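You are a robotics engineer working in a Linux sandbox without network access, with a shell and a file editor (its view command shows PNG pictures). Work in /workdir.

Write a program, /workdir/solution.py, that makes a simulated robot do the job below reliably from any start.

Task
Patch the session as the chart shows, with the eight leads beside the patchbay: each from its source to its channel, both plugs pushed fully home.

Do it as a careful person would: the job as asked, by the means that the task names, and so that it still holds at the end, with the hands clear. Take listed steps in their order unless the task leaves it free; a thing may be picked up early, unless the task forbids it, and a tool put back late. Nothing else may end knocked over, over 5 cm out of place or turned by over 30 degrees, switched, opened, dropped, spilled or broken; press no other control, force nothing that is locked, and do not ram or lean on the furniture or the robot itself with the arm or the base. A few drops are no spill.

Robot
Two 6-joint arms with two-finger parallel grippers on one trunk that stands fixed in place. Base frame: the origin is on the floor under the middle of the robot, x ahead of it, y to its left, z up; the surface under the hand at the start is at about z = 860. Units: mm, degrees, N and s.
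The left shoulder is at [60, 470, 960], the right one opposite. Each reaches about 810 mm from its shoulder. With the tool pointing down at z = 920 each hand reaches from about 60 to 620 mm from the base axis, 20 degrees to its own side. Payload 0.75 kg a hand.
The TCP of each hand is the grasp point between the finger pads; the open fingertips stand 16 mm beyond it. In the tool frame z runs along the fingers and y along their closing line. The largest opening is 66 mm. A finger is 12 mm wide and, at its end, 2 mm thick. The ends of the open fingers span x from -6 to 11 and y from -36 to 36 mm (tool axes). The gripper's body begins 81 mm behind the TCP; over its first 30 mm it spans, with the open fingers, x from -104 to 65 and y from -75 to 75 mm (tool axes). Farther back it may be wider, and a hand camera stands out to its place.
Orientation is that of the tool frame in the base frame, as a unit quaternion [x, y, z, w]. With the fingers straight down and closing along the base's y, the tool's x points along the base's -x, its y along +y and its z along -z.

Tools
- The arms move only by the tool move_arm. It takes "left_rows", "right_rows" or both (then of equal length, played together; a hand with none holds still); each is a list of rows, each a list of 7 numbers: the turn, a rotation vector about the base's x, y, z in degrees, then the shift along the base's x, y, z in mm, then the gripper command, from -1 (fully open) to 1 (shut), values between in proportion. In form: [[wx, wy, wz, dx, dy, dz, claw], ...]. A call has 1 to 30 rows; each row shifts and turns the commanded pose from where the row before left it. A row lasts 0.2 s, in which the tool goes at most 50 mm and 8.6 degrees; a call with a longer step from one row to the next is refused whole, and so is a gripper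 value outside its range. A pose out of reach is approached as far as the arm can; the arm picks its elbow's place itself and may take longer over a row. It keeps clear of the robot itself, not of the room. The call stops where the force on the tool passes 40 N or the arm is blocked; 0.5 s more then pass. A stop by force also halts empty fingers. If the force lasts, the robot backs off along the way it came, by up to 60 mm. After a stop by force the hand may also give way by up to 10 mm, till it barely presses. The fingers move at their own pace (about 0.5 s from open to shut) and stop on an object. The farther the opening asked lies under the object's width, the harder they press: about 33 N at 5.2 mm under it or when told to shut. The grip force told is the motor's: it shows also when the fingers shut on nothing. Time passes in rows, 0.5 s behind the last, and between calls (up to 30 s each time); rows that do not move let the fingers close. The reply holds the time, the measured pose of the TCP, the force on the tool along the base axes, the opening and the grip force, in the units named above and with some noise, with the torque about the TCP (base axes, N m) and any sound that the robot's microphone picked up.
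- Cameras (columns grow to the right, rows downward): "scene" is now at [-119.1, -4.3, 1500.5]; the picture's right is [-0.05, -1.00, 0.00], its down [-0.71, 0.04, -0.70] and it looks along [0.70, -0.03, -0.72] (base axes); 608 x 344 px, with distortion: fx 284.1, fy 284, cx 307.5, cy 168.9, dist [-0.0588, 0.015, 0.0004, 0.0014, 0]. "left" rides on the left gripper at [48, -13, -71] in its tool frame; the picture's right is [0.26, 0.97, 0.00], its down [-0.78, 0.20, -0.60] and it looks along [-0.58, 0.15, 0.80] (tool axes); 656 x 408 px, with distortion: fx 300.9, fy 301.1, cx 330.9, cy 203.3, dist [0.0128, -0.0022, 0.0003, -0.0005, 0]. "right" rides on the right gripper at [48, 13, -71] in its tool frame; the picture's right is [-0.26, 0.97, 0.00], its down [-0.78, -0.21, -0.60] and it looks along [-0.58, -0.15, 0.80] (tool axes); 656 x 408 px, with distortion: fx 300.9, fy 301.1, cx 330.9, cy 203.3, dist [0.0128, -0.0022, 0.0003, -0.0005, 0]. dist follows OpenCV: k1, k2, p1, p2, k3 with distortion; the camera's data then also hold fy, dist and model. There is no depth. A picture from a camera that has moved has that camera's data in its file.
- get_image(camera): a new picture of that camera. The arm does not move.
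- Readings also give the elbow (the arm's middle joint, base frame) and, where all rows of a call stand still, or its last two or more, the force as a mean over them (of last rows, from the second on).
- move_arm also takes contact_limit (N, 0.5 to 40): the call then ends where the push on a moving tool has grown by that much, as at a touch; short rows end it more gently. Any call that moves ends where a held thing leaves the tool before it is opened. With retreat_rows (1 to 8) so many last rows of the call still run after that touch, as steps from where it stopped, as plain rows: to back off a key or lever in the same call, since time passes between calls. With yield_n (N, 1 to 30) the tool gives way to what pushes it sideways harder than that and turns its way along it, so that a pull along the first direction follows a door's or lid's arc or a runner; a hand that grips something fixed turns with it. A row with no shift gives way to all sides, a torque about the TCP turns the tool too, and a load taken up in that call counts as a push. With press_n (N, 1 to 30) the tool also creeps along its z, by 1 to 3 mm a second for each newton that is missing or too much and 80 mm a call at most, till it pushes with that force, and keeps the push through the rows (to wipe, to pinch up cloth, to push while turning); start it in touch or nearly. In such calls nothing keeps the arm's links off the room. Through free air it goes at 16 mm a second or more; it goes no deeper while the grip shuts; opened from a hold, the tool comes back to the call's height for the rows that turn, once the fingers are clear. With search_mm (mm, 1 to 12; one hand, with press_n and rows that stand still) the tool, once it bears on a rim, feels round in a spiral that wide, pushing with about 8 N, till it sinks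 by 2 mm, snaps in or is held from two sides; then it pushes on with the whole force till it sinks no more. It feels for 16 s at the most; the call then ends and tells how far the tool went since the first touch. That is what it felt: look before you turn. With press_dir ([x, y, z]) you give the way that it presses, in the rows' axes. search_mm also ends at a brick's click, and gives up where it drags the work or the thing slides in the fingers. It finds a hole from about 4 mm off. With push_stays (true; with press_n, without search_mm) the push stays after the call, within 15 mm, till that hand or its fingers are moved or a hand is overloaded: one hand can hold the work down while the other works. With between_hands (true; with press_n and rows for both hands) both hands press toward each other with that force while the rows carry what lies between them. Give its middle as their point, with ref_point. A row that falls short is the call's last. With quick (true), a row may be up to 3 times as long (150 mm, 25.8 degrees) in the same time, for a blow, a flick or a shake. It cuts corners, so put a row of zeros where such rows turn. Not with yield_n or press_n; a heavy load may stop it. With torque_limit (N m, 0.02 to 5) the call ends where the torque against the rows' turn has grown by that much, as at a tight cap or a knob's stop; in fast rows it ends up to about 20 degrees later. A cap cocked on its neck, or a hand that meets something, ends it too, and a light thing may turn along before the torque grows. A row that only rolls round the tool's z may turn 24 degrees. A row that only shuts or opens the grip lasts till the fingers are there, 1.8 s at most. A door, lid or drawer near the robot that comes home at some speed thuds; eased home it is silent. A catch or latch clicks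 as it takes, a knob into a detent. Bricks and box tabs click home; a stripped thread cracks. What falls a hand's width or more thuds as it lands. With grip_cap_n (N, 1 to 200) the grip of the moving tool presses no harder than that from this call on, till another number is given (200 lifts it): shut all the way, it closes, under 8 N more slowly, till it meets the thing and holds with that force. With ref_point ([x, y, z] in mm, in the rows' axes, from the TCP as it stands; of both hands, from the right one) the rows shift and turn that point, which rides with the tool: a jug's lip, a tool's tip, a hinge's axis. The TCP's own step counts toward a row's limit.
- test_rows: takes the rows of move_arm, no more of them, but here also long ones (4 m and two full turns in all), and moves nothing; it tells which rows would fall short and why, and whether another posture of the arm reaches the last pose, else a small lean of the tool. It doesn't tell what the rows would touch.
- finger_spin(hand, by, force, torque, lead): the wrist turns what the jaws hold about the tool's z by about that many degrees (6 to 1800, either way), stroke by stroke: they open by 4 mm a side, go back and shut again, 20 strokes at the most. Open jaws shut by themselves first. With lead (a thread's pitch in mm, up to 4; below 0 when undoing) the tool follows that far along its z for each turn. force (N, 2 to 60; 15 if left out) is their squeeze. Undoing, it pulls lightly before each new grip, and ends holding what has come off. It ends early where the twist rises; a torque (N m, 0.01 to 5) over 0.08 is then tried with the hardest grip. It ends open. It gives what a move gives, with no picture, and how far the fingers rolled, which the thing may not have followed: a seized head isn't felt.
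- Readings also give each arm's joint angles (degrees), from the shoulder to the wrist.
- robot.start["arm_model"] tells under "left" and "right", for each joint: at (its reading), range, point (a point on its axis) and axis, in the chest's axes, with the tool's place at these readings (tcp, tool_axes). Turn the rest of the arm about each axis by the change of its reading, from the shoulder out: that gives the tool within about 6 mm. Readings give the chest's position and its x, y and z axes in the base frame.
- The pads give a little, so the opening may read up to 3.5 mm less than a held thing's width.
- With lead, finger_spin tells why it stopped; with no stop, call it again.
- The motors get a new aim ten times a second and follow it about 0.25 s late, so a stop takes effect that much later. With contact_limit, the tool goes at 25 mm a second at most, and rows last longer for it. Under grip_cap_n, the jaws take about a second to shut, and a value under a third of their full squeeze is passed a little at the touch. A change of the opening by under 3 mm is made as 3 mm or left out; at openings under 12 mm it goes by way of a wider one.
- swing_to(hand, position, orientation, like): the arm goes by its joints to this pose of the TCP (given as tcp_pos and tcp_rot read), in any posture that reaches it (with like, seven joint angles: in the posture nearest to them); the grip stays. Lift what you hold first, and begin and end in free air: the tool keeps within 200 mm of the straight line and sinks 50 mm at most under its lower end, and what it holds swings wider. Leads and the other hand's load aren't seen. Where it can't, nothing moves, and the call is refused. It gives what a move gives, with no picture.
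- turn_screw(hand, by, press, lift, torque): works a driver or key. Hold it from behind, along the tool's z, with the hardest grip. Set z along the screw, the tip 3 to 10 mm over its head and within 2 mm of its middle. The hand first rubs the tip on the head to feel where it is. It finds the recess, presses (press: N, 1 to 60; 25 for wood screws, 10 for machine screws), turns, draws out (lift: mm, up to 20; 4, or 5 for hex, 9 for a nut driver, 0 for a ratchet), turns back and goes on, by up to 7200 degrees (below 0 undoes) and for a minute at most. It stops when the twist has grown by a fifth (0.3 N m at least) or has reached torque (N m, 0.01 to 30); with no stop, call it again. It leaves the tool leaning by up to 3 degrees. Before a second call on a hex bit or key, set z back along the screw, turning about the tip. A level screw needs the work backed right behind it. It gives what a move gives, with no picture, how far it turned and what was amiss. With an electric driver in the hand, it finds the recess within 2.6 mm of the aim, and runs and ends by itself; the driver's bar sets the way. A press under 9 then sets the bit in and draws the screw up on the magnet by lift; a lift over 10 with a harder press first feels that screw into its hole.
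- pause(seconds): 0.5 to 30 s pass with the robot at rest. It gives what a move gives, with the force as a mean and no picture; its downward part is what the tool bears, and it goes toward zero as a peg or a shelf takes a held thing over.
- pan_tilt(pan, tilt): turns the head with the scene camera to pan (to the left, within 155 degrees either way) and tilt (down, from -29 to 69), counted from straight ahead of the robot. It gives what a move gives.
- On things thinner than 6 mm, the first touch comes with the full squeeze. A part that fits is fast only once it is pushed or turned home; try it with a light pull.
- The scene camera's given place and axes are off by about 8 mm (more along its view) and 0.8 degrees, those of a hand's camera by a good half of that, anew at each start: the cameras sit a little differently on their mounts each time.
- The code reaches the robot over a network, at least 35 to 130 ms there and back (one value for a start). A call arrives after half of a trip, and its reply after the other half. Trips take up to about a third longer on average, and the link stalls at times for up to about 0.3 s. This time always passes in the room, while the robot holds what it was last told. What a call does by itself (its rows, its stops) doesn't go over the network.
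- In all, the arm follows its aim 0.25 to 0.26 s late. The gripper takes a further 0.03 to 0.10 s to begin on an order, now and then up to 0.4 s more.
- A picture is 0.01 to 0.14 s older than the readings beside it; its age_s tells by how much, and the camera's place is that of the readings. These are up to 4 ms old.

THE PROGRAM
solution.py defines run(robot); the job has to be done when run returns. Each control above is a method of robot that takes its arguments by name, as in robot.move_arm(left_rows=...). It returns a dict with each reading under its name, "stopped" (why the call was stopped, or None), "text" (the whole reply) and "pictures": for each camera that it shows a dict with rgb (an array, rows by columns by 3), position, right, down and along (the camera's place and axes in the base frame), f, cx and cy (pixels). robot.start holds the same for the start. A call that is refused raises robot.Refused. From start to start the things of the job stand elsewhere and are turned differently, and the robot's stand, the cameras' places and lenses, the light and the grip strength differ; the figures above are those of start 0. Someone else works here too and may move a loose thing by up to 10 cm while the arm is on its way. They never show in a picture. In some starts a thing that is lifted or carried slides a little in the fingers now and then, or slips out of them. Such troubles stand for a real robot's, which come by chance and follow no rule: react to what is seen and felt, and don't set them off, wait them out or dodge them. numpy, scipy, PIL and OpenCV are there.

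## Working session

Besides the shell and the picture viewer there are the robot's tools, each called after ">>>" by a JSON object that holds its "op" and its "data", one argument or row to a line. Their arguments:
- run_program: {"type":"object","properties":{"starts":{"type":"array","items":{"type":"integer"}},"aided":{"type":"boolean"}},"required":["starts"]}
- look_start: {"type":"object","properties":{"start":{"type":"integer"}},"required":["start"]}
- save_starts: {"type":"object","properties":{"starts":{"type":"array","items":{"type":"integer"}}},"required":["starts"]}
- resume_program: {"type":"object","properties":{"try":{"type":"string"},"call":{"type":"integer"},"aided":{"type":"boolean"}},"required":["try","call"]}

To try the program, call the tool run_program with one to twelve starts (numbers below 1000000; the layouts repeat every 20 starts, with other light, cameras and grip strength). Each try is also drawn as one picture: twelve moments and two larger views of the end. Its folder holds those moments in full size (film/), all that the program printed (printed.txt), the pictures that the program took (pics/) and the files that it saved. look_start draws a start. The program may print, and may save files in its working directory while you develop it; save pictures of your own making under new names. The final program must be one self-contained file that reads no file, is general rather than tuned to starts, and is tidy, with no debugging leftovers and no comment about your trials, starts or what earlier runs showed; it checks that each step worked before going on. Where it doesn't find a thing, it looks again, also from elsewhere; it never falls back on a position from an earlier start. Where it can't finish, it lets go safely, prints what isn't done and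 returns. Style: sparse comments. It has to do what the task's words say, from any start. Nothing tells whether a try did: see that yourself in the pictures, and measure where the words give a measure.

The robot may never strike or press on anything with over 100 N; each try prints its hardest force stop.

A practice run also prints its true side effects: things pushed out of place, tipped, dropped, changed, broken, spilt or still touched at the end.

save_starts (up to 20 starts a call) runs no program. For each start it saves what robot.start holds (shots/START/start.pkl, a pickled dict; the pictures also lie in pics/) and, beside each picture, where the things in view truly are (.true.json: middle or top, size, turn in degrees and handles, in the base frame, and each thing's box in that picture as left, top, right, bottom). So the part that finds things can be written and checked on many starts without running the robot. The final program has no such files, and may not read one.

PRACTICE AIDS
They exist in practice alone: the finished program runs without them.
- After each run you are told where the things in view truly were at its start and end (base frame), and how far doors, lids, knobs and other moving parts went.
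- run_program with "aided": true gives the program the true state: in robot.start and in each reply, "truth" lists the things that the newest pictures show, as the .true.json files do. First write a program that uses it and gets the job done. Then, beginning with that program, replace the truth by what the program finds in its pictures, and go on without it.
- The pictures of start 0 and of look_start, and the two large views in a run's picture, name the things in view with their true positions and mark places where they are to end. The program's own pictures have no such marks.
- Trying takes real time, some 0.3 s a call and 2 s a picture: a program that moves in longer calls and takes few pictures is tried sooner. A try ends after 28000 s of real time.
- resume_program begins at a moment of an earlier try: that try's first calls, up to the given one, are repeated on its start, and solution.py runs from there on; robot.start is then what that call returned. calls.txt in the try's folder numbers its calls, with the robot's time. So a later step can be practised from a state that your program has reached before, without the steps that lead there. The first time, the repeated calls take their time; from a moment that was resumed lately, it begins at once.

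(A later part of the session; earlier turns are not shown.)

```bash
cd /workdir && ls && wc -l src/*.py && cat mk.py && cat sub.py
```

```text
bays.pkl
col.pkl
cr.sh
crop.py
crop2.py
cu.sh
d_tail.py
dev.py
e.py
e2.py
e3.py
ed1.py
ed2.py
ed3.py
ed4.py
ed5.py
ed6.py
ed7.py
ev.sh
fin.py
gauge.pkl
geo.py
ins.pkl
kin.py
lg.sh
mg.py
mk.py
mock.py
mock2.py
mock3.py
mont.py
pics
reg.pkl
runs
sh.py
shots
sm.sh
solution.py
src
src_014
src_016
src_017
src_018
src_019
src_020
src_020b
src_022
src_023
src_old
start0
sub.py
t1.py
t10.py
t11.py
t12.py
t13.py
t14.py
t15.py
t16.py
t17.py
t18.py
t19.py
t2.py
t20.py
t21.py
t22.py
t23.py
t24.py
t25.py
t26.py
t27.py
t28.py
t29.py
t3.py
t30.py
t31.py
t32.py
t33.py
t34.py
t35.py
t36.py
t37.py
t38.py
t39.py
t4.py
t40.py
t41.py
t42.py
t43.py
t44.py
t45.py
t46.py
t47.py
t48.py
t49.py
t5.py
t50.py
t51.py
t52.py
t53.py
t54.py
t55.py
t56.py
t57.py
t58.py
t59.py
t6.py
t60.py
t61.py
t62.py
t63.py
t64.py
t65.py
t66.py
t7.py
t8.py
t9.py
tr.py
v
vw.sh
xlib.py
   92 src/p0_head.py
  124 src/p1_bay.py
   58 src/p2_kin.py
  275 src/p3_see.py
  320 src/p4_hand.py
  126 src/p5_job.py
  827 src/p6_job.py
 1822 total
import sys, glob
# mk.py [tail files]: with tails a development build, without the clean one
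src=''.join(open(f).read() for f in sorted(glob.glob('/workdir/src/p*.py')))
if len(sys.argv)>1: src+=''.join('\n'+open(f).read() for f in ['/workdir/d_tail.py']+sys.argv[1:] if f!='dev')
else: src=''.join(l for l in src.splitlines(True) if '#DEV' not in l)
open('/workdir/solution.py','w').write(src); compile(src,'solution.py','exec')
def sub(p,*pairs):
    s=open(p).read()
    for a,b in pairs:
        assert s.count(a)==1,(p,a,s.count(a)); s=s.replace(a,b)
    open(p,'w').write(s)
def method(p,name,new,indent='    '):
    import re
    s=open(p).read(); m=re.search(r'^'+indent+r'def '+name+r'\(.*?(?=^\n*(?:'+indent+r'def |def |class |[A-Z#])|\Z)',s,re.S|re.M); assert m,name
    open(p,'w').write(s[:m.start()]+new.strip('\n')+'\n'+s[m.end():])
```

```bash
cd /workdir && cat src/p6_job.py
```

```text
class Job:
    def __init__(self, robot):
        self.robot = robot
        self.hands = {1: Hand(robot, "left"), -1: Hand(robot, "right")}
        self.loose = {colour: [] for colour in CHART}
        self.seated, self.proud, self.reach, self.sides = {}, {}, {}, {}
        self.caught, self.fast, self.stalls = set(), set(), dict.fromkeys(JACKS, 0)
        self.raked = {key: [] for key in JACKS}
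        self.bay, self.setbacks = None, 0

    def standing(self, colour):
        return [key for key in self.seated if self.seated[key] == colour]

    def done(self, colour):
        return all(self.seated.get(key) == colour and not self.proud[key] for key in goals_of(colour))

    def late(self):
        return max(hand.clock for hand in self.hands.values()) > TIME_ALLOWED

    def anchor(self, colour, but=None):
        return next((jack(*key) for key in self.standing(colour) if key != but), None)

    def disturb(self, colour, but=None, more=()):
        """From here on, the places of the lead's loose plugs are mere guesses."""
        places = [*more, *(plug.middle for plug in self.loose[colour] if plug is not but)]
        self.loose[colour] = [Plug(np.r_[place[:2], floor_at(place) + RADIUS], -EX, 0.0) for place in places]

    def clearance(self, place, axes, gap, but=None):
        """Distance of the hand from what it could hit, for one pose or many. The fingertips may slide along a wall."""
        points = place[..., None, :] + hand_points(gap) @ np.swapaxes(axes, -1, -2)
        rods = [(jack(*key), jack(*key) + UP * (height + self.proud[key]), radius)
                for key in self.seated if key is not but for height, radius in ((28, RADIUS), (58 if self.proud[key] > 5 else 42, 4))]
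        for plug in sum(self.loose.values(), []):
            if plug is not but and np.linalg.norm(place - plug.middle, axis=-1).min() < 120:
                rods += [(plug.middle - 10 * plug.axis, plug.middle + 15 * plug.axis, RADIUS), (plug.middle, tip_of(plug), 2)]
        wanted = but.middle if isinstance(but, Plug) else np.zeros(3)
        front, back = wanted[0] + 2 * RADIUS if hangs(wanted) else -np.inf, max(200, wanted[0] + 80)
        rooms = np.min([outside_fixtures(points, front, back)] + [outside_rod(points, *rod) for rod in rods], 0)
        return (rooms + np.interp(hand_points(gap)[:, 2], (-30, 4), (0, 6))).min(-1)

    def liked(self):
        """A turn of the hand that differs from try to try, so that what failed isn't just repeated."""
        return (0, 30, -30)[self.setbacks % 3]

    def nearest_hand(self, spot):
        return min(self.hands.values(), key=lambda hand: np.linalg.norm(hand.shoulder() - spot) - hand.side * spot[1])

    def use(self, hand):
        """Takes the other hand out of the way."""
        other = self.hands[-hand.side]
        if other.side * other.pose()[0][1] < 290:
            self.rest(other)
        return hand

    def rest(self, hand):
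        hand.rise(150)
        hand.go(hand.within_reach(np.array([-50, hand.side * 350, 170]), upright(hand.side * 140)), pace=48)

    def scene(self):
        return View(self.robot.get_image(camera="scene")["pictures"]["scene"])

    def bay_has_moved(self):
        if self.bay is None:
            return True
        view, (origin, yaw, _) = self.scene(), self.bay
        note("log", "bay", *find_bay(view), find_bay(view, origin, [yaw], (12, 12))[2])  #DEV
        return find_bay(view)[2] > max(find_bay(view, origin, [yaw - 2, yaw, yaw + 2], (12, 12))[2] + 0.1, 0.4)

    def look(self, hand):
        view = hand.look()
        if hand.marks < 6 and self.bay_has_moved():
            raise Trouble("the patchbay has moved")
        return view

    def set_out(self):
        """Finds the patchbay, sets each hand's readings right by it, and looks for the leads."""
        for hand in self.hands.values():
            hand.rise(150)
            hand.go((hand.shoulder() + about_z(-15 * hand.side) @ [210, 0, 150], upright(180)), gap=OPEN)
        for pan in (25, -25, 0, 0):
            bay = find_bay(self.scene())
            note("log", "bay", *bay)  #DEV
            if bay[2] > 0.28:
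                break
            self.robot.pan_tilt(pan=pan, tilt=48)
        else:
            raise Trouble("the patchbay is not to be seen")
        self.loose = {colour: [] for colour in CHART}
        for hand in self.hands.values():
            hand.expect_bay(*bay[:2])
            self.calibrate(hand)
            self.look_over(hand)
        for colour in CHART:
            self.sides.setdefault(colour, -400 if sum(np.sign(list(self.sides.values()))) > 0 else 400)
        for key in JACKS:
            self.reach[key] = {side for side, hand in self.hands.items()
                               if self.stance(hand, key, gripped(GRIP_ANGLE - 2), swings=np.zeros(1)) is not None}
        self.bay = bay

    def look_over(self, hand):
        """Looks for the leads on a hand's side of the patchbay, and looks further while fewer than half have shown there."""
        for count, (x, distance) in enumerate(((-8, 275), (10, 430), (-70, 280), (85, 280), (85, 420))):
            if count < 2 or sum(y * hand.side > 0 for y in self.sides.values()) < len(CHART) / 2:
                self.survey(hand, np.array([x, hand.side * distance, -43]), CHART)
            for colour, plugs in self.loose.items():
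                if plugs:
                    self.sides[colour] = np.mean([plug.middle[1] for plug in plugs])

    def calibrate(self, hand):
        views = [hand.snap()]
        for bearing in (180, 150, 210):
            hand.go(hand.within_reach(np.array([-30, hand.side * 300, 140]), upright(bearing, -15)))
            views.append(hand.snap())
            shift = mount_shift([view.at(hand.mount.place, hand.mount.axes) for view in views], hand.gap)
            note("log", "mount", shift)  #DEV
            if shift is not None:
                hand.mount_shift = shift
                break
        for distance, height, bearing in ((160, 135, 80), (130, 170, 100), (190, 150, 60)):
            hand.go(hand.within_reach(np.array([-20, hand.side * distance, height]), upright(hand.side * bearing, -10)))
            view = hand.look(anew=True)
            if hand.marks:
                hand.white = hand.white + white_of(view)
                return
        raise Trouble("a hand's camera doesn't find the patchbay")

    def survey(self, hand, spot, colours, bearing=180):
        options = []
        for swing, lean in product(range(-30, 31, 30), (25, 15)) if hangs(spot) else product(range(-120, 121, 30), (-15, 5)):
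            axes = upright(bearing + swing, lean)
            place = spot - axes @ [-24, 0, 125 if hangs(spot) else 150]
            options.append((abs(swing - self.liked()) / 30 + (lean > 0) + max(25 - self.clearance(place, axes, OPEN), 0), place, axes))
        for _, place, axes in sorted(options, key=lambda option: option[0]):
            if hand.joints_for(place, axes) is not None:
                hand.go(*hand.over_cords(place, axes), (place, axes), gap=OPEN, pace=48)
                return self.sight(hand.look(), colours, spot, 230)
        return []

    def sight(self, view, colours, around, within):
        """Notes the loose plugs that a view shows, and returns them."""
        def is_standing(plug, colour):
            ray = unit(plug.middle - view.place)
            return any(outside_rod(plug.middle, jack(*key), jack(*key) + UP * TIP, 10) < 0 or self.seated[key] == colour
                       and np.linalg.norm(np.cross(self.expected(key).middle - view.place, ray)) < 13 for key in self.seated)

        def confirmed(plug, colour):
            alike = [old.quality for old in self.loose[colour] if np.linalg.norm(plug.middle - old.middle) < 14 and plug.axis @ old.axis > 0.9]
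            return plug._replace(quality=max([plug.quality] + alike))

        seen = []
        for colour in colours:
            fresh = [confirmed(plug, colour) for plug in loose_plugs(view, colour, around, within)]
            fresh = [plug for plug in fresh if plug.quality > SURE and not is_standing(plug, colour)]
            note("plugs", view, colour, fresh)  #DEV
            old = [plug for plug in self.loose[colour]
                   if all(np.linalg.norm(plug.middle - new.middle) > 18 for new in fresh)]
            self.loose[colour] = (fresh + old)[:2 - len(self.standing(colour))]
            seen += [plug for plug in self.loose[colour] if any(plug is new for new in fresh)]
        return seen

    def find(self, colour):
        """The loose plugs of a lead, the one to be taken first ahead. Where it has been handled, they are looked for anew."""
        known, standing = self.loose[colour], self.standing(colour)
        if sum(plug.quality > SURE for plug in known) < 2:
            guess = max((plug.middle for plug in known), key=lambda middle: abs(middle[1]), default=np.array([0, self.sides[colour], -43]))
            for key in standing:
                away = (guess - jack(*key)) * [1, 1, 0]
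                guess = guess - unit(away + 1e-6) * max(np.linalg.norm(away) - 210, 0)
            spots = [np.array([x, y, RADIUS + floor_at([x, y])]) for x in (-60, 100) for y in range(-480, 481, 120) if x < 0 or abs(y) > 200]
            spots = [spot for spot in spots if all(np.linalg.norm(spot - jack(*key)) < 280 for key in standing)]
            spots = [guess] + sorted(spots, key=lambda spot: np.linalg.norm(spot - guess))
            edge = [np.array([-115, jack(*key)[1] + np.sign(guess[1]) * aside, -110]) for key in standing for aside in (60, -90)]
            spots = spots[:2] + edge[:1] + spots[2:3] + edge[1:] + spots[3:] * bool(self.setbacks or not standing)
            for spot in spots:
                hand = self.use(self.nearest_hand(spot))
                if self.survey(hand, spot, [colour], hand.side * (180 if hangs(spot) else 120)):
                    break
            self.loose[colour] = [plug for plug in self.loose[colour] if plug.quality > SURE]
        cramped = any(abs(plug.middle[1]) < 240 for plug in self.loose[colour])
        return sorted(self.loose[colour], key=lambda plug: abs(plug.middle[1]), reverse=not cramped)

    def grasp(self, hand, plug):
        """The tool's pose and opening for a loose plug, chosen to keep clear of what is around it, or None."""
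        level, options = unit(np.cross(plug.axis + 1e-3 * EX, UP)), []
        level = unit(np.cross(np.cross(plug.axis, level), plug.axis))
        for angle, roll, skew in product((28, 40, 55, 65, 73, 81, 90, 100, 108), range(-180, 180, 10), (0, -12, 12)):
            axes = tool_axes(plug.axis, turn(plug.axis * np.radians(roll)) @ level, angle)
            slant = np.degrees(np.arccos(np.clip(-axes[2, 2], -1, 1)))
            if slant < 50:
                cost = 0.06 * angle + 1.5 * (angle > 30) + (slant / 25) ** 2 + 4 * abs(axes[2, 1]) + 0.2 * abs(skew)
                options.append((cost, axes @ about_z(skew)))
        if not options:
            return None
        costs, axes = (np.array(part) for part in zip(*options))
        costs, choices = costs + min(self.setbacks, 3) * np.sin(axes[:, :2, 0] @ about_z(100 * self.setbacks)[0, :2] * 3), []
        for gap in (30, 22):
            corners = plug.middle + (hand_points(gap)[:8] - PAD) @ axes.swapaxes(1, 2)
            short = np.clip((floor_at(plug.middle) - corners[..., 2]).max(1), 0, 0 if hangs(plug.middle) else None) / -axes[:, 2, 2]
            places = plug.middle - axes @ PAD - axes[..., 2] * short[:, None]
            room = np.min([self.clearance(places - axes[..., 2] * back, axes, gap, plug) for back in (0, 12, 30, 55)], 0)
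            total = costs + 0.3 * (30 - gap) + np.clip(10 - room, 0, None) + 0.5 * short + 3 * np.clip(short - 4, 0, None)
            choices += [choice for choice in zip(total, room, places, axes, [gap] * len(axes)) if choice[1] > 5.5 - 0.8 * self.setbacks]
        for cost, room, place, axes, gap in sorted(choices, key=lambda choice: choice[0])[:300]:
            if all(hand.joints_for(place - axes[:, 2] * back, axes) is not None for back in (0, 30, 55)):
                note("log", "grasp", cost, room, gap, np.degrees(np.arccos(np.clip([axes[:, 2] @ plug.axis, -axes[2, 2]], -1, 1))))  #DEV
                return place, axes, gap
        return None

    def pick(self, hand, colour, plug, grasp):
        for _ in range(2):
            place, axes, gap = grasp
            hover = hand.within_reach(place - axes[:, 2] * 55 + axes[:, 0] * 20 * (axes[:, 0] @ plug.axis) ** 2, axes)
            wide = next((wide for wide in (OPEN, 50) if self.clearance(*hover, wide, plug) > 8), 36)
            above = hand.within_reach(np.r_[hover[0][:2], max(hover[0][2] + 40, 85)], axes)
            hand.go(*hand.over_cords(*above), above, hover, gap=wide)
            seen = self.sight(hand.look(), [colour], plug.middle, 70)
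            if not seen:
                self.disturb(colour)
                raise Trouble("a plug is not where it was")
            before, plug = plug, min(seen, key=lambda other: np.linalg.norm(other.middle - plug.middle))
            grasp = self.grasp(hand, plug)
            if grasp is None:
                raise Trouble("a plug can't be gripped where it lies")
            if np.linalg.norm(plug.middle - before.middle) < 25 and np.linalg.norm(turn_of(grasp[1] @ axes.T)) < 0.45:
                break
        place, axes, gap = grasp
        self.disturb(colour, but=plug)
        hand.go(*[(place - axes[:, 2] * back, axes) for back in (50, 42, 28, 22, 14)], gap=gap, pace=14)
        hand.settle(place - UP, axes, matter=(1, 1, 0))
        hand.grip(0)
        hand.hold(plug, self.anchor(colour), self.setbacks < 4)
        place, axes = hand.pose()
        rises = (20, max(40, (40 if floor_at(plug.middle) else 85) - place[2]))
        hand.ease(*[hand.within_reach(place + unit(UP - axes[:, 2]) * rise, axes) for rise in rises], touching=True)
        self.inspect(hand, colour, 4, 8)

    def rake(self, hand, plug):
        """Draws a plug that leaves the fingers no room into the open, with the shut fingertips. Tells whether it could."""
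        shaft = np.r_[(plug.middle + plug.axis * (COLLAR + 8))[:2], floor_at(plug.middle) + 2.5]
        away = unit(np.cross(plug.axis + 1e-3 * EX, UP))
        away *= np.sign(away @ (plug.middle - EX * 120))
        stroke = away * np.clip((shaft[0] + 85) / max(-away[0], 0.01), 12, 34)
        bearings = sorted(heading(away) + np.array([90, -90]), key=lambda bearing: abs(wrap(bearing - hand.inward(shaft))))
        for behind, tilt, bearing in product((11, 8, 6, 4), (18, 28), bearings):
            axes = turn(np.cross(UP, away) * np.radians(tilt)) @ upright(bearing)
            start = shaft - away * behind - axes @ FINGERTIP
            places = start + np.array([UP * 110, UP * 45, UP * 14, 0 * UP, stroke, stroke + UP * 50])
            rooms = [self.clearance(place, axes, 0, plug) for place in places]
            if min(rooms[:4]) > 6.5 and min(rooms) > 0 and all(hand.joints_for(place, axes) is not None for place in places):
< truncated lines 252-533 >
                self.fast.add(key)
            hand.let_go()
            raise Trouble("a plug doesn't come out")
        hand.heard = heard
        self.caught.discard(key)
        del self.seated[key]
        hand.ease(hand.within_reach(place + UP * 44, axes), touching=True)

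    def raking(self, hand, key, side):
        """How the fingertips best pass on both sides of a plug toward a side: their way, the tool's axes, and its place
        when they stand at the jack. None if there is no room."""
        options, liked = [], (0, 25, -25)[len(self.raked[key]) % 3]
        for aside, flip, lean in product(range(-45, 46, 15), (0, 180), range(-24, 25, 8)):
            way, axes = about_z(side + aside) @ EX, upright(side + aside + flip, lean)
            tilt = -axes[:, 2] @ way
            foot = jack(*key) - axes @ FINGERTIP + UP * 5.5 * abs(tilt)
            room = self.clearance(foot + np.outer((-9, 0, 10), way), axes, 17, key).min()
            cost = ((aside - liked) / 35) ** 2 + (4 * (tilt - 0.2)) ** 2 + 0.6 * max(3 - room, 0)
            options.append((cost + abs(wrap(heading(axes[:, 0]) - hand.inward(foot))) / 180, way, axes, foot))
        for cost, way, axes, foot in sorted(options, key=lambda option: option[0]):
            if all(hand.joints_for(foot + way * far + UP * z, axes) is not None for far, z in ((-9, 0), (10, 0), (-22, 78), (22, 78))):
                note("log", "raking", cost, side, heading(way), "bearing", heading(axes[:, 0]), "tilt", np.degrees(-axes[:, 2] @ way))  #DEV
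                return way, axes, foot
        return None

    def unpinch(self, hand, key):
        """Frees a cord that is caught under a plug's collar. Tells whether there was one.

        The plug is eased up, the fingertips slide down beside it and rake the cord out, which then springs above the collar."""
        socket, views = jack(*key), []
        for bearing in hand.inward(socket) + np.array([-40, 40]):
            views.append(self.take_bearings(hand, socket - upright(bearing, 10) @ [-10, 0, 115], bearing))
        scores = cord_under(views, socket, set(self.seated.values()))
        note("log", "   under", SIDES[scores.argmax()], scores.max(), (scores * 10).round().astype(int))  #DEV
        if scores.max() < 0.25 and self.stalls[key] < 3:
            return False
        for side in self.raked[key]:
            scores = scores - 0.1 * np.clip(np.cos(np.radians(SIDES - side)) * 3, 0, 1)
        plan = self.raking(hand, key, SIDES[scores.argmax()])
        self.raked[key].append(SIDES[scores.argmax()])
        if plan is None:
            return False
        way, axes, foot = plan

        def at(far, z):
            return foot + way * far + UP * z, axes

        first = max((22, -22)[::(-1) ** self.stalls[key]], key=lambda far: min(self.clearance(*at(far, 45), 28, key), 3))
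        hand.go(hand.within_reach(*at(first, 105)), at(first, 78), gap=28)
        self.look(hand)
        hand.go(at(first, 48), at(0.3 * first, 30), pace=16)
        hand.settle(*at(0, 18))
        hand.look()
        hand.grip(0)
        if hand.holds():
            if not hand.loosen() and key in self.caught:
                self.fast.add(key)
                hand.let_go()
                return False
            self.caught.discard(key)
            foot = foot + np.cross(UP, way) * ((hand.pose()[0] - foot) @ np.cross(UP, way))
        hand.grip(17)
        low = (15, 8)[len(self.raked[key]) % 2]
        hand.go(at(0, low), at(-9, low), at(-9, 0.5), at(-9, 0.5), pace=6, touching=True)
        hand.look()
        height = (hand.pose()[0] - foot)[2]
        note("log", "   tips at", height)  #DEV
        hand.go(at(-8, height), at(11, height), at(11, height), pace=6, touching=True)
        self.robot.get_image(camera=hand.name)  #DEV
        hand.go(at(11, 26), pace=8, touching=True)
        hand.let_go()
        return True

    def press(self, colour):
        """Pushes a standing plug home: the fingers shut on its boot and bear on its body. One that jams is taken out."""
        def cost(pair):
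            key, hand = pair
            return not self.stalls[key], np.linalg.norm((hand.shoulder() if self.stalls[key] else hand.pose()[0]) - jack(*key))

        keys = [key for key in self.standing(colour) if self.proud[key] and key in goals_of(colour)]
        key, hand = min(((key, self.hands[side]) for key in keys for side in self.reach[key]), key=cost)
        self.use(hand)
        unpinched = self.stalls[key] and 1.2 < self.proud[key] < 7 and self.unpinch(hand, key)
        plug, axes = self.hover(hand, key)
        if not self.proud[key]:
            return hand.withdraw()
        self.close_at(hand, key, plug, plug.middle - axes @ BEYOND + UP * 4, axes)
        if hand.gap < 1:
            raise Trouble("the fingers missed the plug")
        note("log", "closed at", hand.pose()[0] + hand.pose()[1] @ BEYOND - plug.middle, "gap", hand.gap)  #DEV
        shove = self.stalls[key] and not unpinched or self.stalls[key] > 2
        self.bear_down(hand, key, jack(*key) + UP * COLLAR - axes @ BEYOND, axes, shove)
        if self.proud[key] and self.stalls[key] > 1:
            if self.proud[key] > 7 or self.stalls[key] % 6 == 0:
                self.pull(hand, key)
            raise Trouble("the plug doesn't go home")

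    def bear_down(self, hand, key, home, axes, shove=False):
        """Rocks a plug down, harder each time, till it snaps home or stalls. Where it jams, the aim moves against the side load.

        It is gauged again with the fingers open, since a cord under its collar gives way to the push."""
        def lean_on(push):
            aim = home + aside + UP * max(hand.pose()[0][2] - home[2] - 10, -3)
            try:
                hand.go(*[(aim + rock * step, axes) for step in (EX, EY, -EX, -EY, 0)], pace=10, push=push, touching=True)
            except Trouble:
                return 43, 43
            return hand.force[2], np.linalg.norm(hand.force)

        snaps, push, aside, rock = hand.heard.count("snap"), 16, np.zeros(3), 1.5
        for _ in range(8):
            before, (felt, whole) = self.proud[key], lean_on(push)
            view, off, snapped = hand.look(), hand.pose()[0] - home, hand.heard.count("snap") > snaps
            if snapped:
                self.caught.add(key)
            self.proud[key] = 0 if key in self.caught else max(off[2] + 2, 2)
            self.gauge(view, key, 0.3, 0.3 if snapped else 0.2)
            note("log", "   pushed", off, round(push), round(felt), snapped, self.proud[key], aside[:2])  #DEV
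            firm = felt > 30 or felt > 24 and whole > 34
            if snapped or off[2] < -9 or push > 40 or firm and self.proud[key] < (1 if shove else 7):
                break
            if self.proud[key] > max(before - 2, 7) and push != 16:
                aside, rock = np.clip(aside - 1.2 * off * [1, 1, 0], -5, 5), min(rock + 1, 4)
            push = 50 if firm and self.proud[key] < 7 else min(push + np.clip(min(33 - felt, 36 - whole), -10, 7), 37)
        if snapped and felt < 18 and whole < 26:
            rock = 0.7
            lean_on(push + 7)
        if firm and self.proud[key] < 0.8:
            self.caught.add(key)
            self.proud[key] = 0
        hand.go(hand.pose(), touching=True)
        hand.held = None
        hand.grip(24)
        self.gauge(hand.look(), key, 0, 0.3)
        self.stalls[key] += self.proud[key] > 0
        hand.withdraw()

    def tow(self, colour):
        """Takes the lead's standing plug out again, so that the loose one can be laid in the open."""
        key = self.standing(colour)[0]
        self.pull(self.use(min((self.hands[side] for side in self.reach[key]), key=lambda hand: -hand.side * self.sides[colour])), key)

    def place(self, hand, colour):
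        """Sets the held plug into the next jack of the lead's route."""
        goal = GRIP_ANGLE - 8
        while way := route(colour, hand.side, self.seated, self.reach, hand.barred)[1]:
            note("log", "route", way)  #DEV
            key, angle = way[len(self.standing(colour))][0], hand_angle(hand.held)
            if ANGLES[0] < angle < ANGLES[1]:
                bearing = self.stance(hand, key, hand.held, hand.anchor)
                if bearing is not None:
                    return self.insert(hand, colour, key, bearing)
                hand.barred.add(key)
            elif ANGLES[1] <= angle < 118 and goal > 5 and self.straighten(hand, colour, key, goal):
                goal -= 6
            else:
                break
        self.lay_down(hand, colour)
        raise Trouble("the plug has to be gripped anew")

    def shift(self, colour):
        """Takes a plug that stands in a spare jack on to its goal."""
        standing, goals, moves = self.standing(colour), goals_of(colour), []
        for key, (goal, other_goal) in product(standing, (goals, goals[::-1])):
            if key not in goals and goal not in self.seated and self.reach[key] & self.reach[goal]:
                other = next((other for other in standing if other != key), other_goal)
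                cost = winding([(key, goal), (other, other_goal)]) + 3 * max(np.linalg.norm(jack(*goal) - jack(*other)) - SPAN, 0)
                moves.append((cost + 300 * (not self.reach[other] & self.reach[other_goal]), key, goal))
        if not moves:
            raise Trouble("a goal is taken or out of reach")
        _, key, goal = min(moves)
        hand = self.use(min((self.hands[side] for side in self.reach[key] & self.reach[goal]),
                            key=lambda hand: np.linalg.norm(hand.shoulder() - jack(*goal))))
        self.pull(hand, key)
        bearing = self.stance(hand, goal, hand.held, hand.anchor)
        if bearing is None:
            self.reach[goal] = self.reach[goal] - {hand.side} or {-hand.side}
            raise Trouble("a jack is out of reach")
        self.insert(hand, colour, goal, bearing, regripped=True)

    def advance(self, colour):
        """Moves one plug of the lead a stage on."""
        standing = self.standing(colour)
        for hand in self.hands.values():
            if hand.held:
                return self.place(hand, colour)
        stalled = any(self.proud[key] and 0 < self.stalls[key] < 4 for key in standing if key in goals_of(colour))
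        if stalled or set(standing) == set(goals_of(colour)):
            return self.press(colour)
        if len(standing) == 2:
            return self.shift(colour)
        plugs = self.find(colour)
        for plug in plugs:
            hand = self.nearest_hand(plug.middle)
            if route(colour, hand.side, self.seated, self.reach)[1] is None:
                return self.tow(colour) if set(standing) & set(goals_of(colour)) else self.shift(colour)
            grasp = self.grasp(hand, plug)
            if grasp:
                return self.pick(self.use(hand), colour, plug, grasp)
        if self.setbacks < 7 and any(self.rake(self.nearest_hand(plug.middle), plug) for plug in plugs if not hangs(plug.middle)):
            self.setbacks += 1
            return self.disturb(colour)
        if not standing or standing[0] in self.fast or standing[0] in self.caught and not self.setbacks:
            self.disturb(colour)
            raise Trouble("no plug of the lead can be gripped")
        self.tow(colour)

    def recover(self, colour, snagged):
        """Gets the hands clear after a step that failed. Where the patchbay may have moved, it has to be found anew."""
        for hand in self.hands.values():
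            with suppress(Trouble):
                if hand.held and not hand.holds():
                    hand.held = None
                    self.disturb(colour, more=[hand.pose()[0]])
                if hand.gap < 20:
                    hand.grip(0 if hand.held else 26, grip_cap_n=200)
                if not snagged:
                    hand.rise(90)
        if snagged or self.bay_has_moved():
            self.empty_hands(colour)
            self.bay = None

    def empty_hands(self, colour):
        for hand in self.hands.values():
            if hand.held:
                with suppress(Trouble):
                    self.lay_down(hand, colour)
            if hand.gap < 20:
                hand.held = None
                hand.grip(26, grip_cap_n=200)

    def patch(self, colour):
        self.setbacks = 0
        for _ in range(24):
            if self.done(colour) or self.setbacks > 9 or self.late():
                break
            try:
                if self.bay is None:
                    self.set_out()
                self.advance(colour)
            except Trouble as trouble:
                note("log", "TROUBLE", trouble)  #DEV
                self.setbacks += 1
                self.recover(colour, isinstance(trouble, Snag))
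            note("point", colour, self.proud and {key[0][0] + str(key[1]): self.seated[key][:2] + str(round(self.proud[key])) for key in self.seated})  #DEV
        self.empty_hands(colour)

    def review(self, leeway):
        """Looks the patchbay over. If a plug was heard to come out, those that can't be seen are put down for another push."""
        unsure = {key for key in self.seated if not self.proud[key]}
        for y in (114, 38, -38, -114):
            place = np.array([-95, y, 105])
            hand = self.use(self.nearest_hand(place))
            pose = hand.within_reach(place, upright(180, 10))
            hand.go(*hand.over_cords(*pose), pose, gap=OPEN, pace=48)
            view = hand.look()
            unsure -= {key for key in unsure if abs(jack(*key)[1] - y) < 100 and self.gauge(view, key, leeway, 0.32).quality}
        note("log", "unsure", unsure)  #DEV
        for hand in self.hands.values():
            if "pop" in hand.heard:
                self.proud.update(dict.fromkeys(unsure, DOUBTED))
            hand.heard = ""

    def work(self):
        self.set_out()
        order = working_order(self.sides, self.reach)
        note("log", "order", order, {side: "".join(key[0][0] + str(key[1]) for key in JACKS if side in self.reach[key]) for side in (1, -1)})  #DEV
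        note("point", "start")  #DEV
        self.patch_all(order)

    def patch_all(self, order):
        for lap in range(3):
            for colour in order:
                if not self.done(colour):
                    if self.bay_has_moved():
                        self.bay = None
                    self.patch(colour)
            with suppress(Trouble):
                self.review(1.1 + lap)
            if all(map(self.done, order)) or self.late():
                break


def run(robot):
    job = Job(robot)
    try:
        job.work()
    except Trouble as trouble:
        print("Stopped:", trouble)
    for hand in job.hands.values():
        with suppress(Trouble):
            job.rest(hand)
    left = [colour for colour in CHART if not job.done(colour)]
    print("Not patched: " + ", ".join(left) if left else "All eight leads are patched.")
```

```bash
cd /workdir && sed -n 250,535p src/p6_job.py
```

```text
            rooms = [self.clearance(place, axes, 0, plug) for place in places]
            if min(rooms[:4]) > 6.5 and min(rooms) > 0 and all(hand.joints_for(place, axes) is not None for place in places):
                break
        else:
            return False
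        note("log", "RAKE", behind, tilt, bearing, np.array(rooms))  #DEV
        above, near, over, down, end, clear = [(place, axes) for place in places]
        self.use(hand).go(*hand.over_cords(*above), above, near, gap=0)
        hand.look()
        hand.settle(*over)
        hand.go(down, down, end, end, clear, pace=12)
        return True

    def inspect(self, hand, colour, slide, swing):
        """Measures anew how the plug sits in the fingers, if need be with the hand turned aside. Returns the view."""
        for aside in (25, -50, 25):
            if not hand.holds():
                raise Trouble("the plug has slipped out")
            seen = hand.look()
            view = seen.within(*hand.pose())
            held = held_plug(view, colour, hand.held, slide, swing)
            sure = held.quality > (0.2 if np.linalg.norm(tip_of(held) - tip_of(hand.held)) < 1.5 * slide else 0.33)
            if held.quality < 0.4:
                other = max((held_plug(view, colour, gripped(angle), 7, 20) for angle in (-20, 20, 60, 100)), key=lambda plug: plug.quality)
                if other.quality > max(held.quality + 0.04, 0.33):
                    held, sure = other, True
            note("held", hand, view, colour, held)  #DEV
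            if sure:
                hand.held = held
                return seen
            place, axes = hand.pose()
            hand.go(hand.within_reach(place + UP * 12, about_z(aside) @ axes))
        self.lay_down(hand, colour)
        raise Trouble("the plug can't be seen in the fingers")

    def lay_down(self, hand, colour):
        """Puts the held plug on the desk beside the patchbay, or as near to there as its cord allows."""
        spot, axes = np.array([20, hand.side * 235, 45]), upright(hand.side * 120, -10)
        for key in self.standing(colour):
            if np.linalg.norm((spot - jack(*key))[:2]) > SPAN + 20:
                spot, axes = np.array([-90, jack(*key)[1] + hand.side * 100, 45]), upright(hand.side * 90)
        with suppress(Snag):
            if hand.anchor is None:
                self.dangle(hand, colour, hand.side * 120, 40)
            hand.ease(*hand.over_panel(spot, axes), hand.within_reach(spot, axes))
        place, axes = hand.pose()
        lowest = floor_at(hand.tip()) + RADIUS + max(-(axes @ tip_of(hand.held))[2], 15)
        places = [np.r_[place[:2], height] for height in np.arange(lowest, place[2], 8)]
        place = next((low for low in places if self.clearance(low, axes, 24) > 2), place)
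        hand.go(hand.within_reach(place, axes))
        hand.grip(24, grip_cap_n=200)
        hand.held = None
        self.disturb(colour, more=[place])
        hand.withdraw()

    def straighten(self, hand, colour, key, goal):
        """Swings the plug toward the line of the fingers, by its tip against a side of the patchbay. Tells whether it could."""
        held, anchors, options = hand.held, [jack(*key) + UP * 50 for key in self.standing(colour)], []
        leans = {max(hand_angle(held) + dip - 90, 0): dip for dip in (0, 10, 20, 30)}
        for (x, y, bearing), z, lean in product(wall_spots(), (-32, -22), leans):
            poses = pivoting(held, np.array([x, y, z]), bearing, lean, goal)
            place, axes = poses[0]
            room = self.clearance(*map(np.array, zip(*poses)), 12).min()
            boot = place + axes @ (held.middle + held.axis * (BOOT - 12))
            stretch = max((np.linalg.norm(boot - anchor) for anchor in anchors), default=0)
            cost = ((30 - leans[lean]) / 12) ** 2 + 0.6 * max(7 - room, 0) + 0.08 * (z + 32) + 0.5 * (bearing % 90 > 0)
            cost += np.linalg.norm(place - hand.pose()[0]) / 100 + np.linalg.norm(place - jack(*key)) / 200
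            cost += (max(stretch - 220, 0) / 8 if anchors else -x / 40) + 1.5 * (abs(bearing) < 45)
            if room > -1 and stretch < 250:
                options.append((cost, poses, about_z(bearing) @ -EX))
        choices = []
        for cost, poses, out in sorted(options, key=lambda option: option[0]):
            if choices and cost > min(choice[0] for choice in choices):
                break
            (place, axes), (last, last_axes) = poses[0], poses[-1]
            before = [(place + out * 22 + UP * 60, axes), (place + out * 20 + UP * 10, axes), (place + out * 18, axes)]
            after = [(last, last_axes), (last, last_axes), (last + out * 12 + UP * 5, last_axes), (last + out * 14 + UP * 45, last_axes)]
            if all(hand.joints_for(*pose) is not None for pose in before[:1] + poses[::3] + after[-1:]):
                coil = hand.wound + hand.winding(hand.path([*hand.over_panel(*before[0]), before[0]], 100))
                choices.append((cost + max(abs(coil) - 195, 0) / 8, before, poses, after))
        if not choices:
            return False
        _, before, poses, after = min(choices, key=lambda choice: choice[0])
        note("log", "pivot", _, len(choices), 0, poses[0][0] + poses[0][1] @ tip_of(held), goal)  #DEV
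        hand.ease(*hand.over_panel(*before[0]), *before)
        hand.go(*poses, pace=10, grip_cap_n=10)
        hand.held = gripped(goal + 7, held.middle)
        hand.go(*after[:-1], touching=True, pace=25, grip_cap_n=200)
        hand.ease(after[-1])
        self.inspect(hand, colour, 4, 12)
        return True

    def stance(self, hand, key, held, anchor=None, swings=np.arange(-60, 61, 10)):
        """The bearing from which the hand holds a plug upright in a jack, clear of the plugs around it, or None."""
        target, sweeps = jack(*key), 0 * swings
        bearings = hand.inward(target) + swings
        if hand.held and hand.anchor is not None:
            coils, sweeps = hand.winding_to(target, swings)
        else:
            anchor = np.array([15, hand.side * 230, 0]) if anchor is None else anchor
            coils = wrap(wound(anchor, target, upright(hand.inward(target))) - swings)
        rooms = np.array([self.clearance(*poised(held, bearing, target - UP * HOME_DEPTH), 24, key) for bearing in bearings])
        costs = 0.05 * np.abs(swings - self.liked()) + np.clip(10 - rooms, 0, None)
        costs += 0.07 * np.clip(np.abs(coils) - 125, 0, None) + 0.01 * np.abs(sweeps)
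        for bearing in bearings[np.argsort(costs)]:
            if all(hand.joints_for(*poised(held, bearing, target + UP * z)) is not None for z in (25, -36)):
                return bearing
        return None

    def dangle(self, hand, colour, bearing, farther=0):
        """Lifts a lead clear of the desk by its held plug, then lets the other plug down beside the patchbay."""
        others = [hand.side * plug.middle[1] - 30 for other in CHART if other != colour for plug in self.loose[other]]
        out = np.clip(min([y for y in others if y > 0], default=np.inf), 245, 285) + farther
        top, (place, axes) = np.array([0.6 * self.liked(), hand.side * out, DANGLE_HEIGHT]), hand.pose()
        lifted = top - axes @ tip_of(hand.held)
        poses = [(np.r_[place[:2], lifted[2]], axes)] * bool(floor_at(place) == 0) + [(lifted, axes)]
        poses += [poised(hand.held, bearing, tip) for tip in (top, top - [0, hand.side * 25, 60])]
        self.sides[colour], self.loose[colour] = top[1], []
        self.disturb(colour, more=[top - [0, hand.side * 50, 0]])
        hand.ease(*[hand.within_reach(*pose) for pose in poses])

    def detour(self, hand, target, bearing):
        """Points on the way to a jack that keep the cord from winding round the hand."""
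        if hand.anchor is None:
            return []
        first, sweep = heading(hand.pose()[0] - hand.anchor), hand.winding_to(target, bearing - hand.inward(target))[1]
        note("log", "wound", hand.wound, *hand.winding_to(target, bearing - hand.inward(target)), "swing", bearing - hand.inward(target))  #DEV
        shares = np.linspace(0, 1, int(abs(sweep) / 75) + 2)[1:-1] if abs(sweep) > 130 else []
        return [hand.anchor + about_z(first + sweep * share) @ EX * 58 for share in shares]

    def carry(self, hand, colour, target, bearing):
        """Takes the held plug to just over a jack, no higher than the plugs on the way ask."""
        if hand.anchor is None:
            self.dangle(hand, colour, bearing)
        here, way = hand.tip(), self.detour(hand, target, bearing)
        crowded = any(outside_rod(jack(*key), here * [1, 1, 0], target * [1, 1, 0] + 1e-3, 55) < 0 for key in self.seated)
        high = bool(crowded and np.linalg.norm((here - target)[:2]) > 15 or way and self.seated)
        place, axes = hand.pose()
        height = hand.headroom(target) if high else 25
        poses = [(place + UP * (height - 10 - here[2]), axes)] * bool(here[2] < height - 15)
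        tips = [np.r_[point[:2], 75] for point in way] + [target + UP * height] * high + [target + UP * 24]
        poses += [poised(hand.held, bearing, tip) for tip in tips]
        hand.ease(*[hand.within_reach(*pose) for pose in poses])

    def insert(self, hand, colour, key, bearing, regripped=False):
        """Sets the held plug into a jack. In its goal it is pushed home at once, unless the cord may have been drawn round it."""
        target, is_goal = jack(*key), key in goals_of(colour)

        def at(z, aside=0):
            return poised(hand.held, bearing, target + aside + UP * z)

        self.carry(hand, colour, target, bearing)
        views = [self.inspect(hand, colour, 3, 6)]
        if not hand.marks:
            self.take_bearings(hand, at(65)[0], bearing)
            hand.go(at(24))
            views = []
        note("log", "   now wound", hand.wound)  #DEV
        if not ANGLES[0] < hand_angle(hand.held) < ANGLES[1] + 5:
            raise Trouble("the plug sits askew in the fingers")
        self.enter(hand, colour, key, at, views)
        self.seated[key], self.proud[key] = colour, max(HOME_DEPTH + hand.tip()[2], 5)
        if is_goal and not (regripped or self.stalls[key] or abs(hand.wound) > 115):
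            self.bear_down(hand, key, *at(-HOME_DEPTH))
        else:
            hand.go(hand.pose(), touching=True)
            hand.let_go()

    def leeway(self, hand, at, step):
        """As much of a step aside from a jack as there is room for."""
        for share in (1, 0.8, 0.6, 0.4):
            part = step * share * min(1, 21 / max(abs(step[1]), 1))
            if self.clearance(*at(1, part), 12) > 4 and all(hand.joints_for(*at(z, part)) is not None for z in (1, 9)):
                return part
        return 0 * step

    def enter(self, hand, colour, key, at, views):
        """Feeds the plug into the jack by sight, short of the catch. Cords beside its goal are swept off first."""
        target, sweep, before = jack(*key), key in goals_of(colour), np.zeros(3)
        hand.go(at(9), pace=10)
        for count in range(12):
            views.append(self.look(hand))
            held = held_plug(views[-1].within(*hand.pose()), colour, hand.held, 2, 4)
            note("log", "   refit", tip_of(held) - tip_of(hand.held), held.quality, hand.marks)  #DEV
            if held.quality > 0.33 and np.linalg.norm(tip_of(held) - tip_of(hand.held)) > 1.8:
                hand.held = held
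            off = hand.tip() - target
            note("tip", hand, colour, key)  #DEV
            if off[2] < -4 and np.linalg.norm(off[:2]) < 4:
                return hand.go(at(-PARKED_DEPTH), pace=5, push=7, touching=True)
            self.mind_tether(hand, target, off, before)
            cord = self.cord_in_the_way(views, target, colour) if sweep else None
            near = np.linalg.norm(off[:2]) < 1.6 + 0.1 * count + 1.2 * (off[2] < -2 < before[2])
            views, before, sweep = [], off, False
            if cord:
                start, end = (self.leeway(hand, at, cord[0] * far) for far in (min(cord[1] - 10, -4), 26))
                hand.go(at(7, start), at(1, start), at(1, end), at(9, end), at(9), pace=8)
            elif off[2] > 6 or not near:
                hand.go(at(3.5), pace=10, touching=off[2] < 1)
            else:
                hand.go(at(-9), pace=7)
        raise Trouble("the plug doesn't enter")

    def mind_tether(self, hand, target, off, before):
        """Gives in where the plug is held back the same way twice running, and bars the jacks that are as far."""
        if min(np.linalg.norm(off[:2]), np.linalg.norm(before[:2])) > 4.5 and unit(off[:2]) @ unit(before[:2]) > 0.7:
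            back, (place, axes) = unit(off * [1, 1, 0]), hand.pose()
            hand.barred |= {key for key in JACKS if (jack(*key) - target) @ back < 20}
            hand.go(hand.within_reach(place + back * 20 + UP * 15, axes), touching=True)
            raise Trouble("the plug is held back")

    def cord_in_the_way(self, views, target, colour):
        """The way from a jack to a cord that would get under the plug's collar, and its distance, or None."""
        cords = [cord_beside(view, target, {colour, *self.seated.values()}) for view in views]
        note("log", "   cords", [(round(cord[0], 2), round(heading(cord[1])), float(cord[2])) for cord in cords])  #DEV
        cords = [cord for cord in cords if cord[0] > 0.45 and cord[2] < 8]
        return max(cords, key=lambda cord: cord[0])[1:] if cords else None

    def expected(self, key):
        return Plug(jack(*key) + UP * (COLLAR + self.proud[key]), -UP, 0.0)

    def gauge(self, view, key, leeway=0.0, sure=0.25):
        """The plug in a jack as a view shows it, or else as it was left. Notes how far it stands proud."""
        plug = standing_plug(view, self.seated[key], jack(*key))
        note("standing", view, self.seated[key], key, plug)  #DEV
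        if plug.quality < sure:
            return self.expected(key)
        sight, off = unit(plug.middle - view.place), plug.middle - jack(*key)
        height = off[2] - sight[2] * (off[:2] @ sight[:2]) / (sight[:2] @ sight[:2] + 0.05) - SEATED_HEIGHT
        tolerance = min(1.3 + 0.3 * self.stalls[key] + (key in self.fast), 2.3) + leeway
        self.proud[key] = 0 if key in self.caught and height < tolerance else max(height, DOUBTED)
        note("log", "   height", key, height, self.proud[key])  #DEV
        return plug

    def take_bearings(self, hand, place, bearing):
        """Sets the hand's readings right by a steep view of the panel, and returns it."""
        pose = hand.within_reach(place, upright(bearing, 10))
        if hand.held:
            hand.ease(pose)
        else:
            hand.go(*hand.over_cords(*pose), pose, gap=OPEN, pace=48)
        view = hand.look()
        return view if hand.marks >= 8 else hand.look(anew=True)

    def hover(self, hand, key):
        """Brings the open fingers over a standing plug. Returns the plug and the tool's axes for it."""
        held = gripped(GRIP_ANGLE, PAD)
        bearing = self.stance(hand, key, held, self.anchor(self.seated[key], key))
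        if bearing is None:
            self.reach[key] = self.reach[key] - {hand.side} or {-hand.side}
            raise Trouble("a jack is out of reach")
        place, axes = poised(held, bearing, jack(*key) - UP * PARKED_DEPTH)
        near = hand.within_reach(place - axes[:, 2] * 50, axes)
        if np.linalg.norm(hand.pose()[0] - near[0]) > 55 or hand.marks < 8 or self.setbacks:
            self.take_bearings(hand, jack(*key) * EY - upright(bearing, 10) @ [-10, 0, 140], bearing)
        hand.go(near, gap=28, pace=48)
        return self.gauge(self.look(hand), key, 0.2 * (not self.stalls[key])), axes

    def close_at(self, hand, key, plug, place, axes):
        hand.go((place - axes[:, 2] * 22, axes), (place - axes[:, 2] * 12, axes), gap=28, pace=14)
        hand.settle(place, axes)
        hand.grip(0)
        if hand.gap < 4 and not plug.quality:
            self.caught.discard(key)
            self.disturb(self.seated.pop(key), more=[plug.middle])
            raise Trouble("a plug has left its jack")

    def pull(self, hand, key):
        """Takes a plug out of the jack in which it stands."""
        plug, axes = self.hover(hand, key)
        self.close_at(hand, key, plug, plug.middle - axes @ PAD, axes)
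        hand.hold(plug, self.anchor(self.seated[key], key), self.setbacks < 3)
        self.draw_out(hand, key)

    def draw_out(self, hand, key):
        """Draws the held plug straight up out of its jack. One that holds so fast as to lift the patchbay is left there."""
        (place, axes), heard = hand.pose(), hand.heard
        hand.go((place + UP * 9, axes), pace=4, push=-11 if self.proud[key] < 8 else -3, touching=True)
        hand.go((place + UP * 20, axes), pace=6, push=-3, touching=True)
        if hand.force[2] < -16:
            hand.go((place, axes), pace=5, push=22 * (key in self.caught), touching=True)
            hand.go(hand.pose(), touching=True)
            if key in self.caught:
                self.proud[key] = max(self.proud[key], DOUBTED)
                self.fast.add(key)
            hand.let_go()
```

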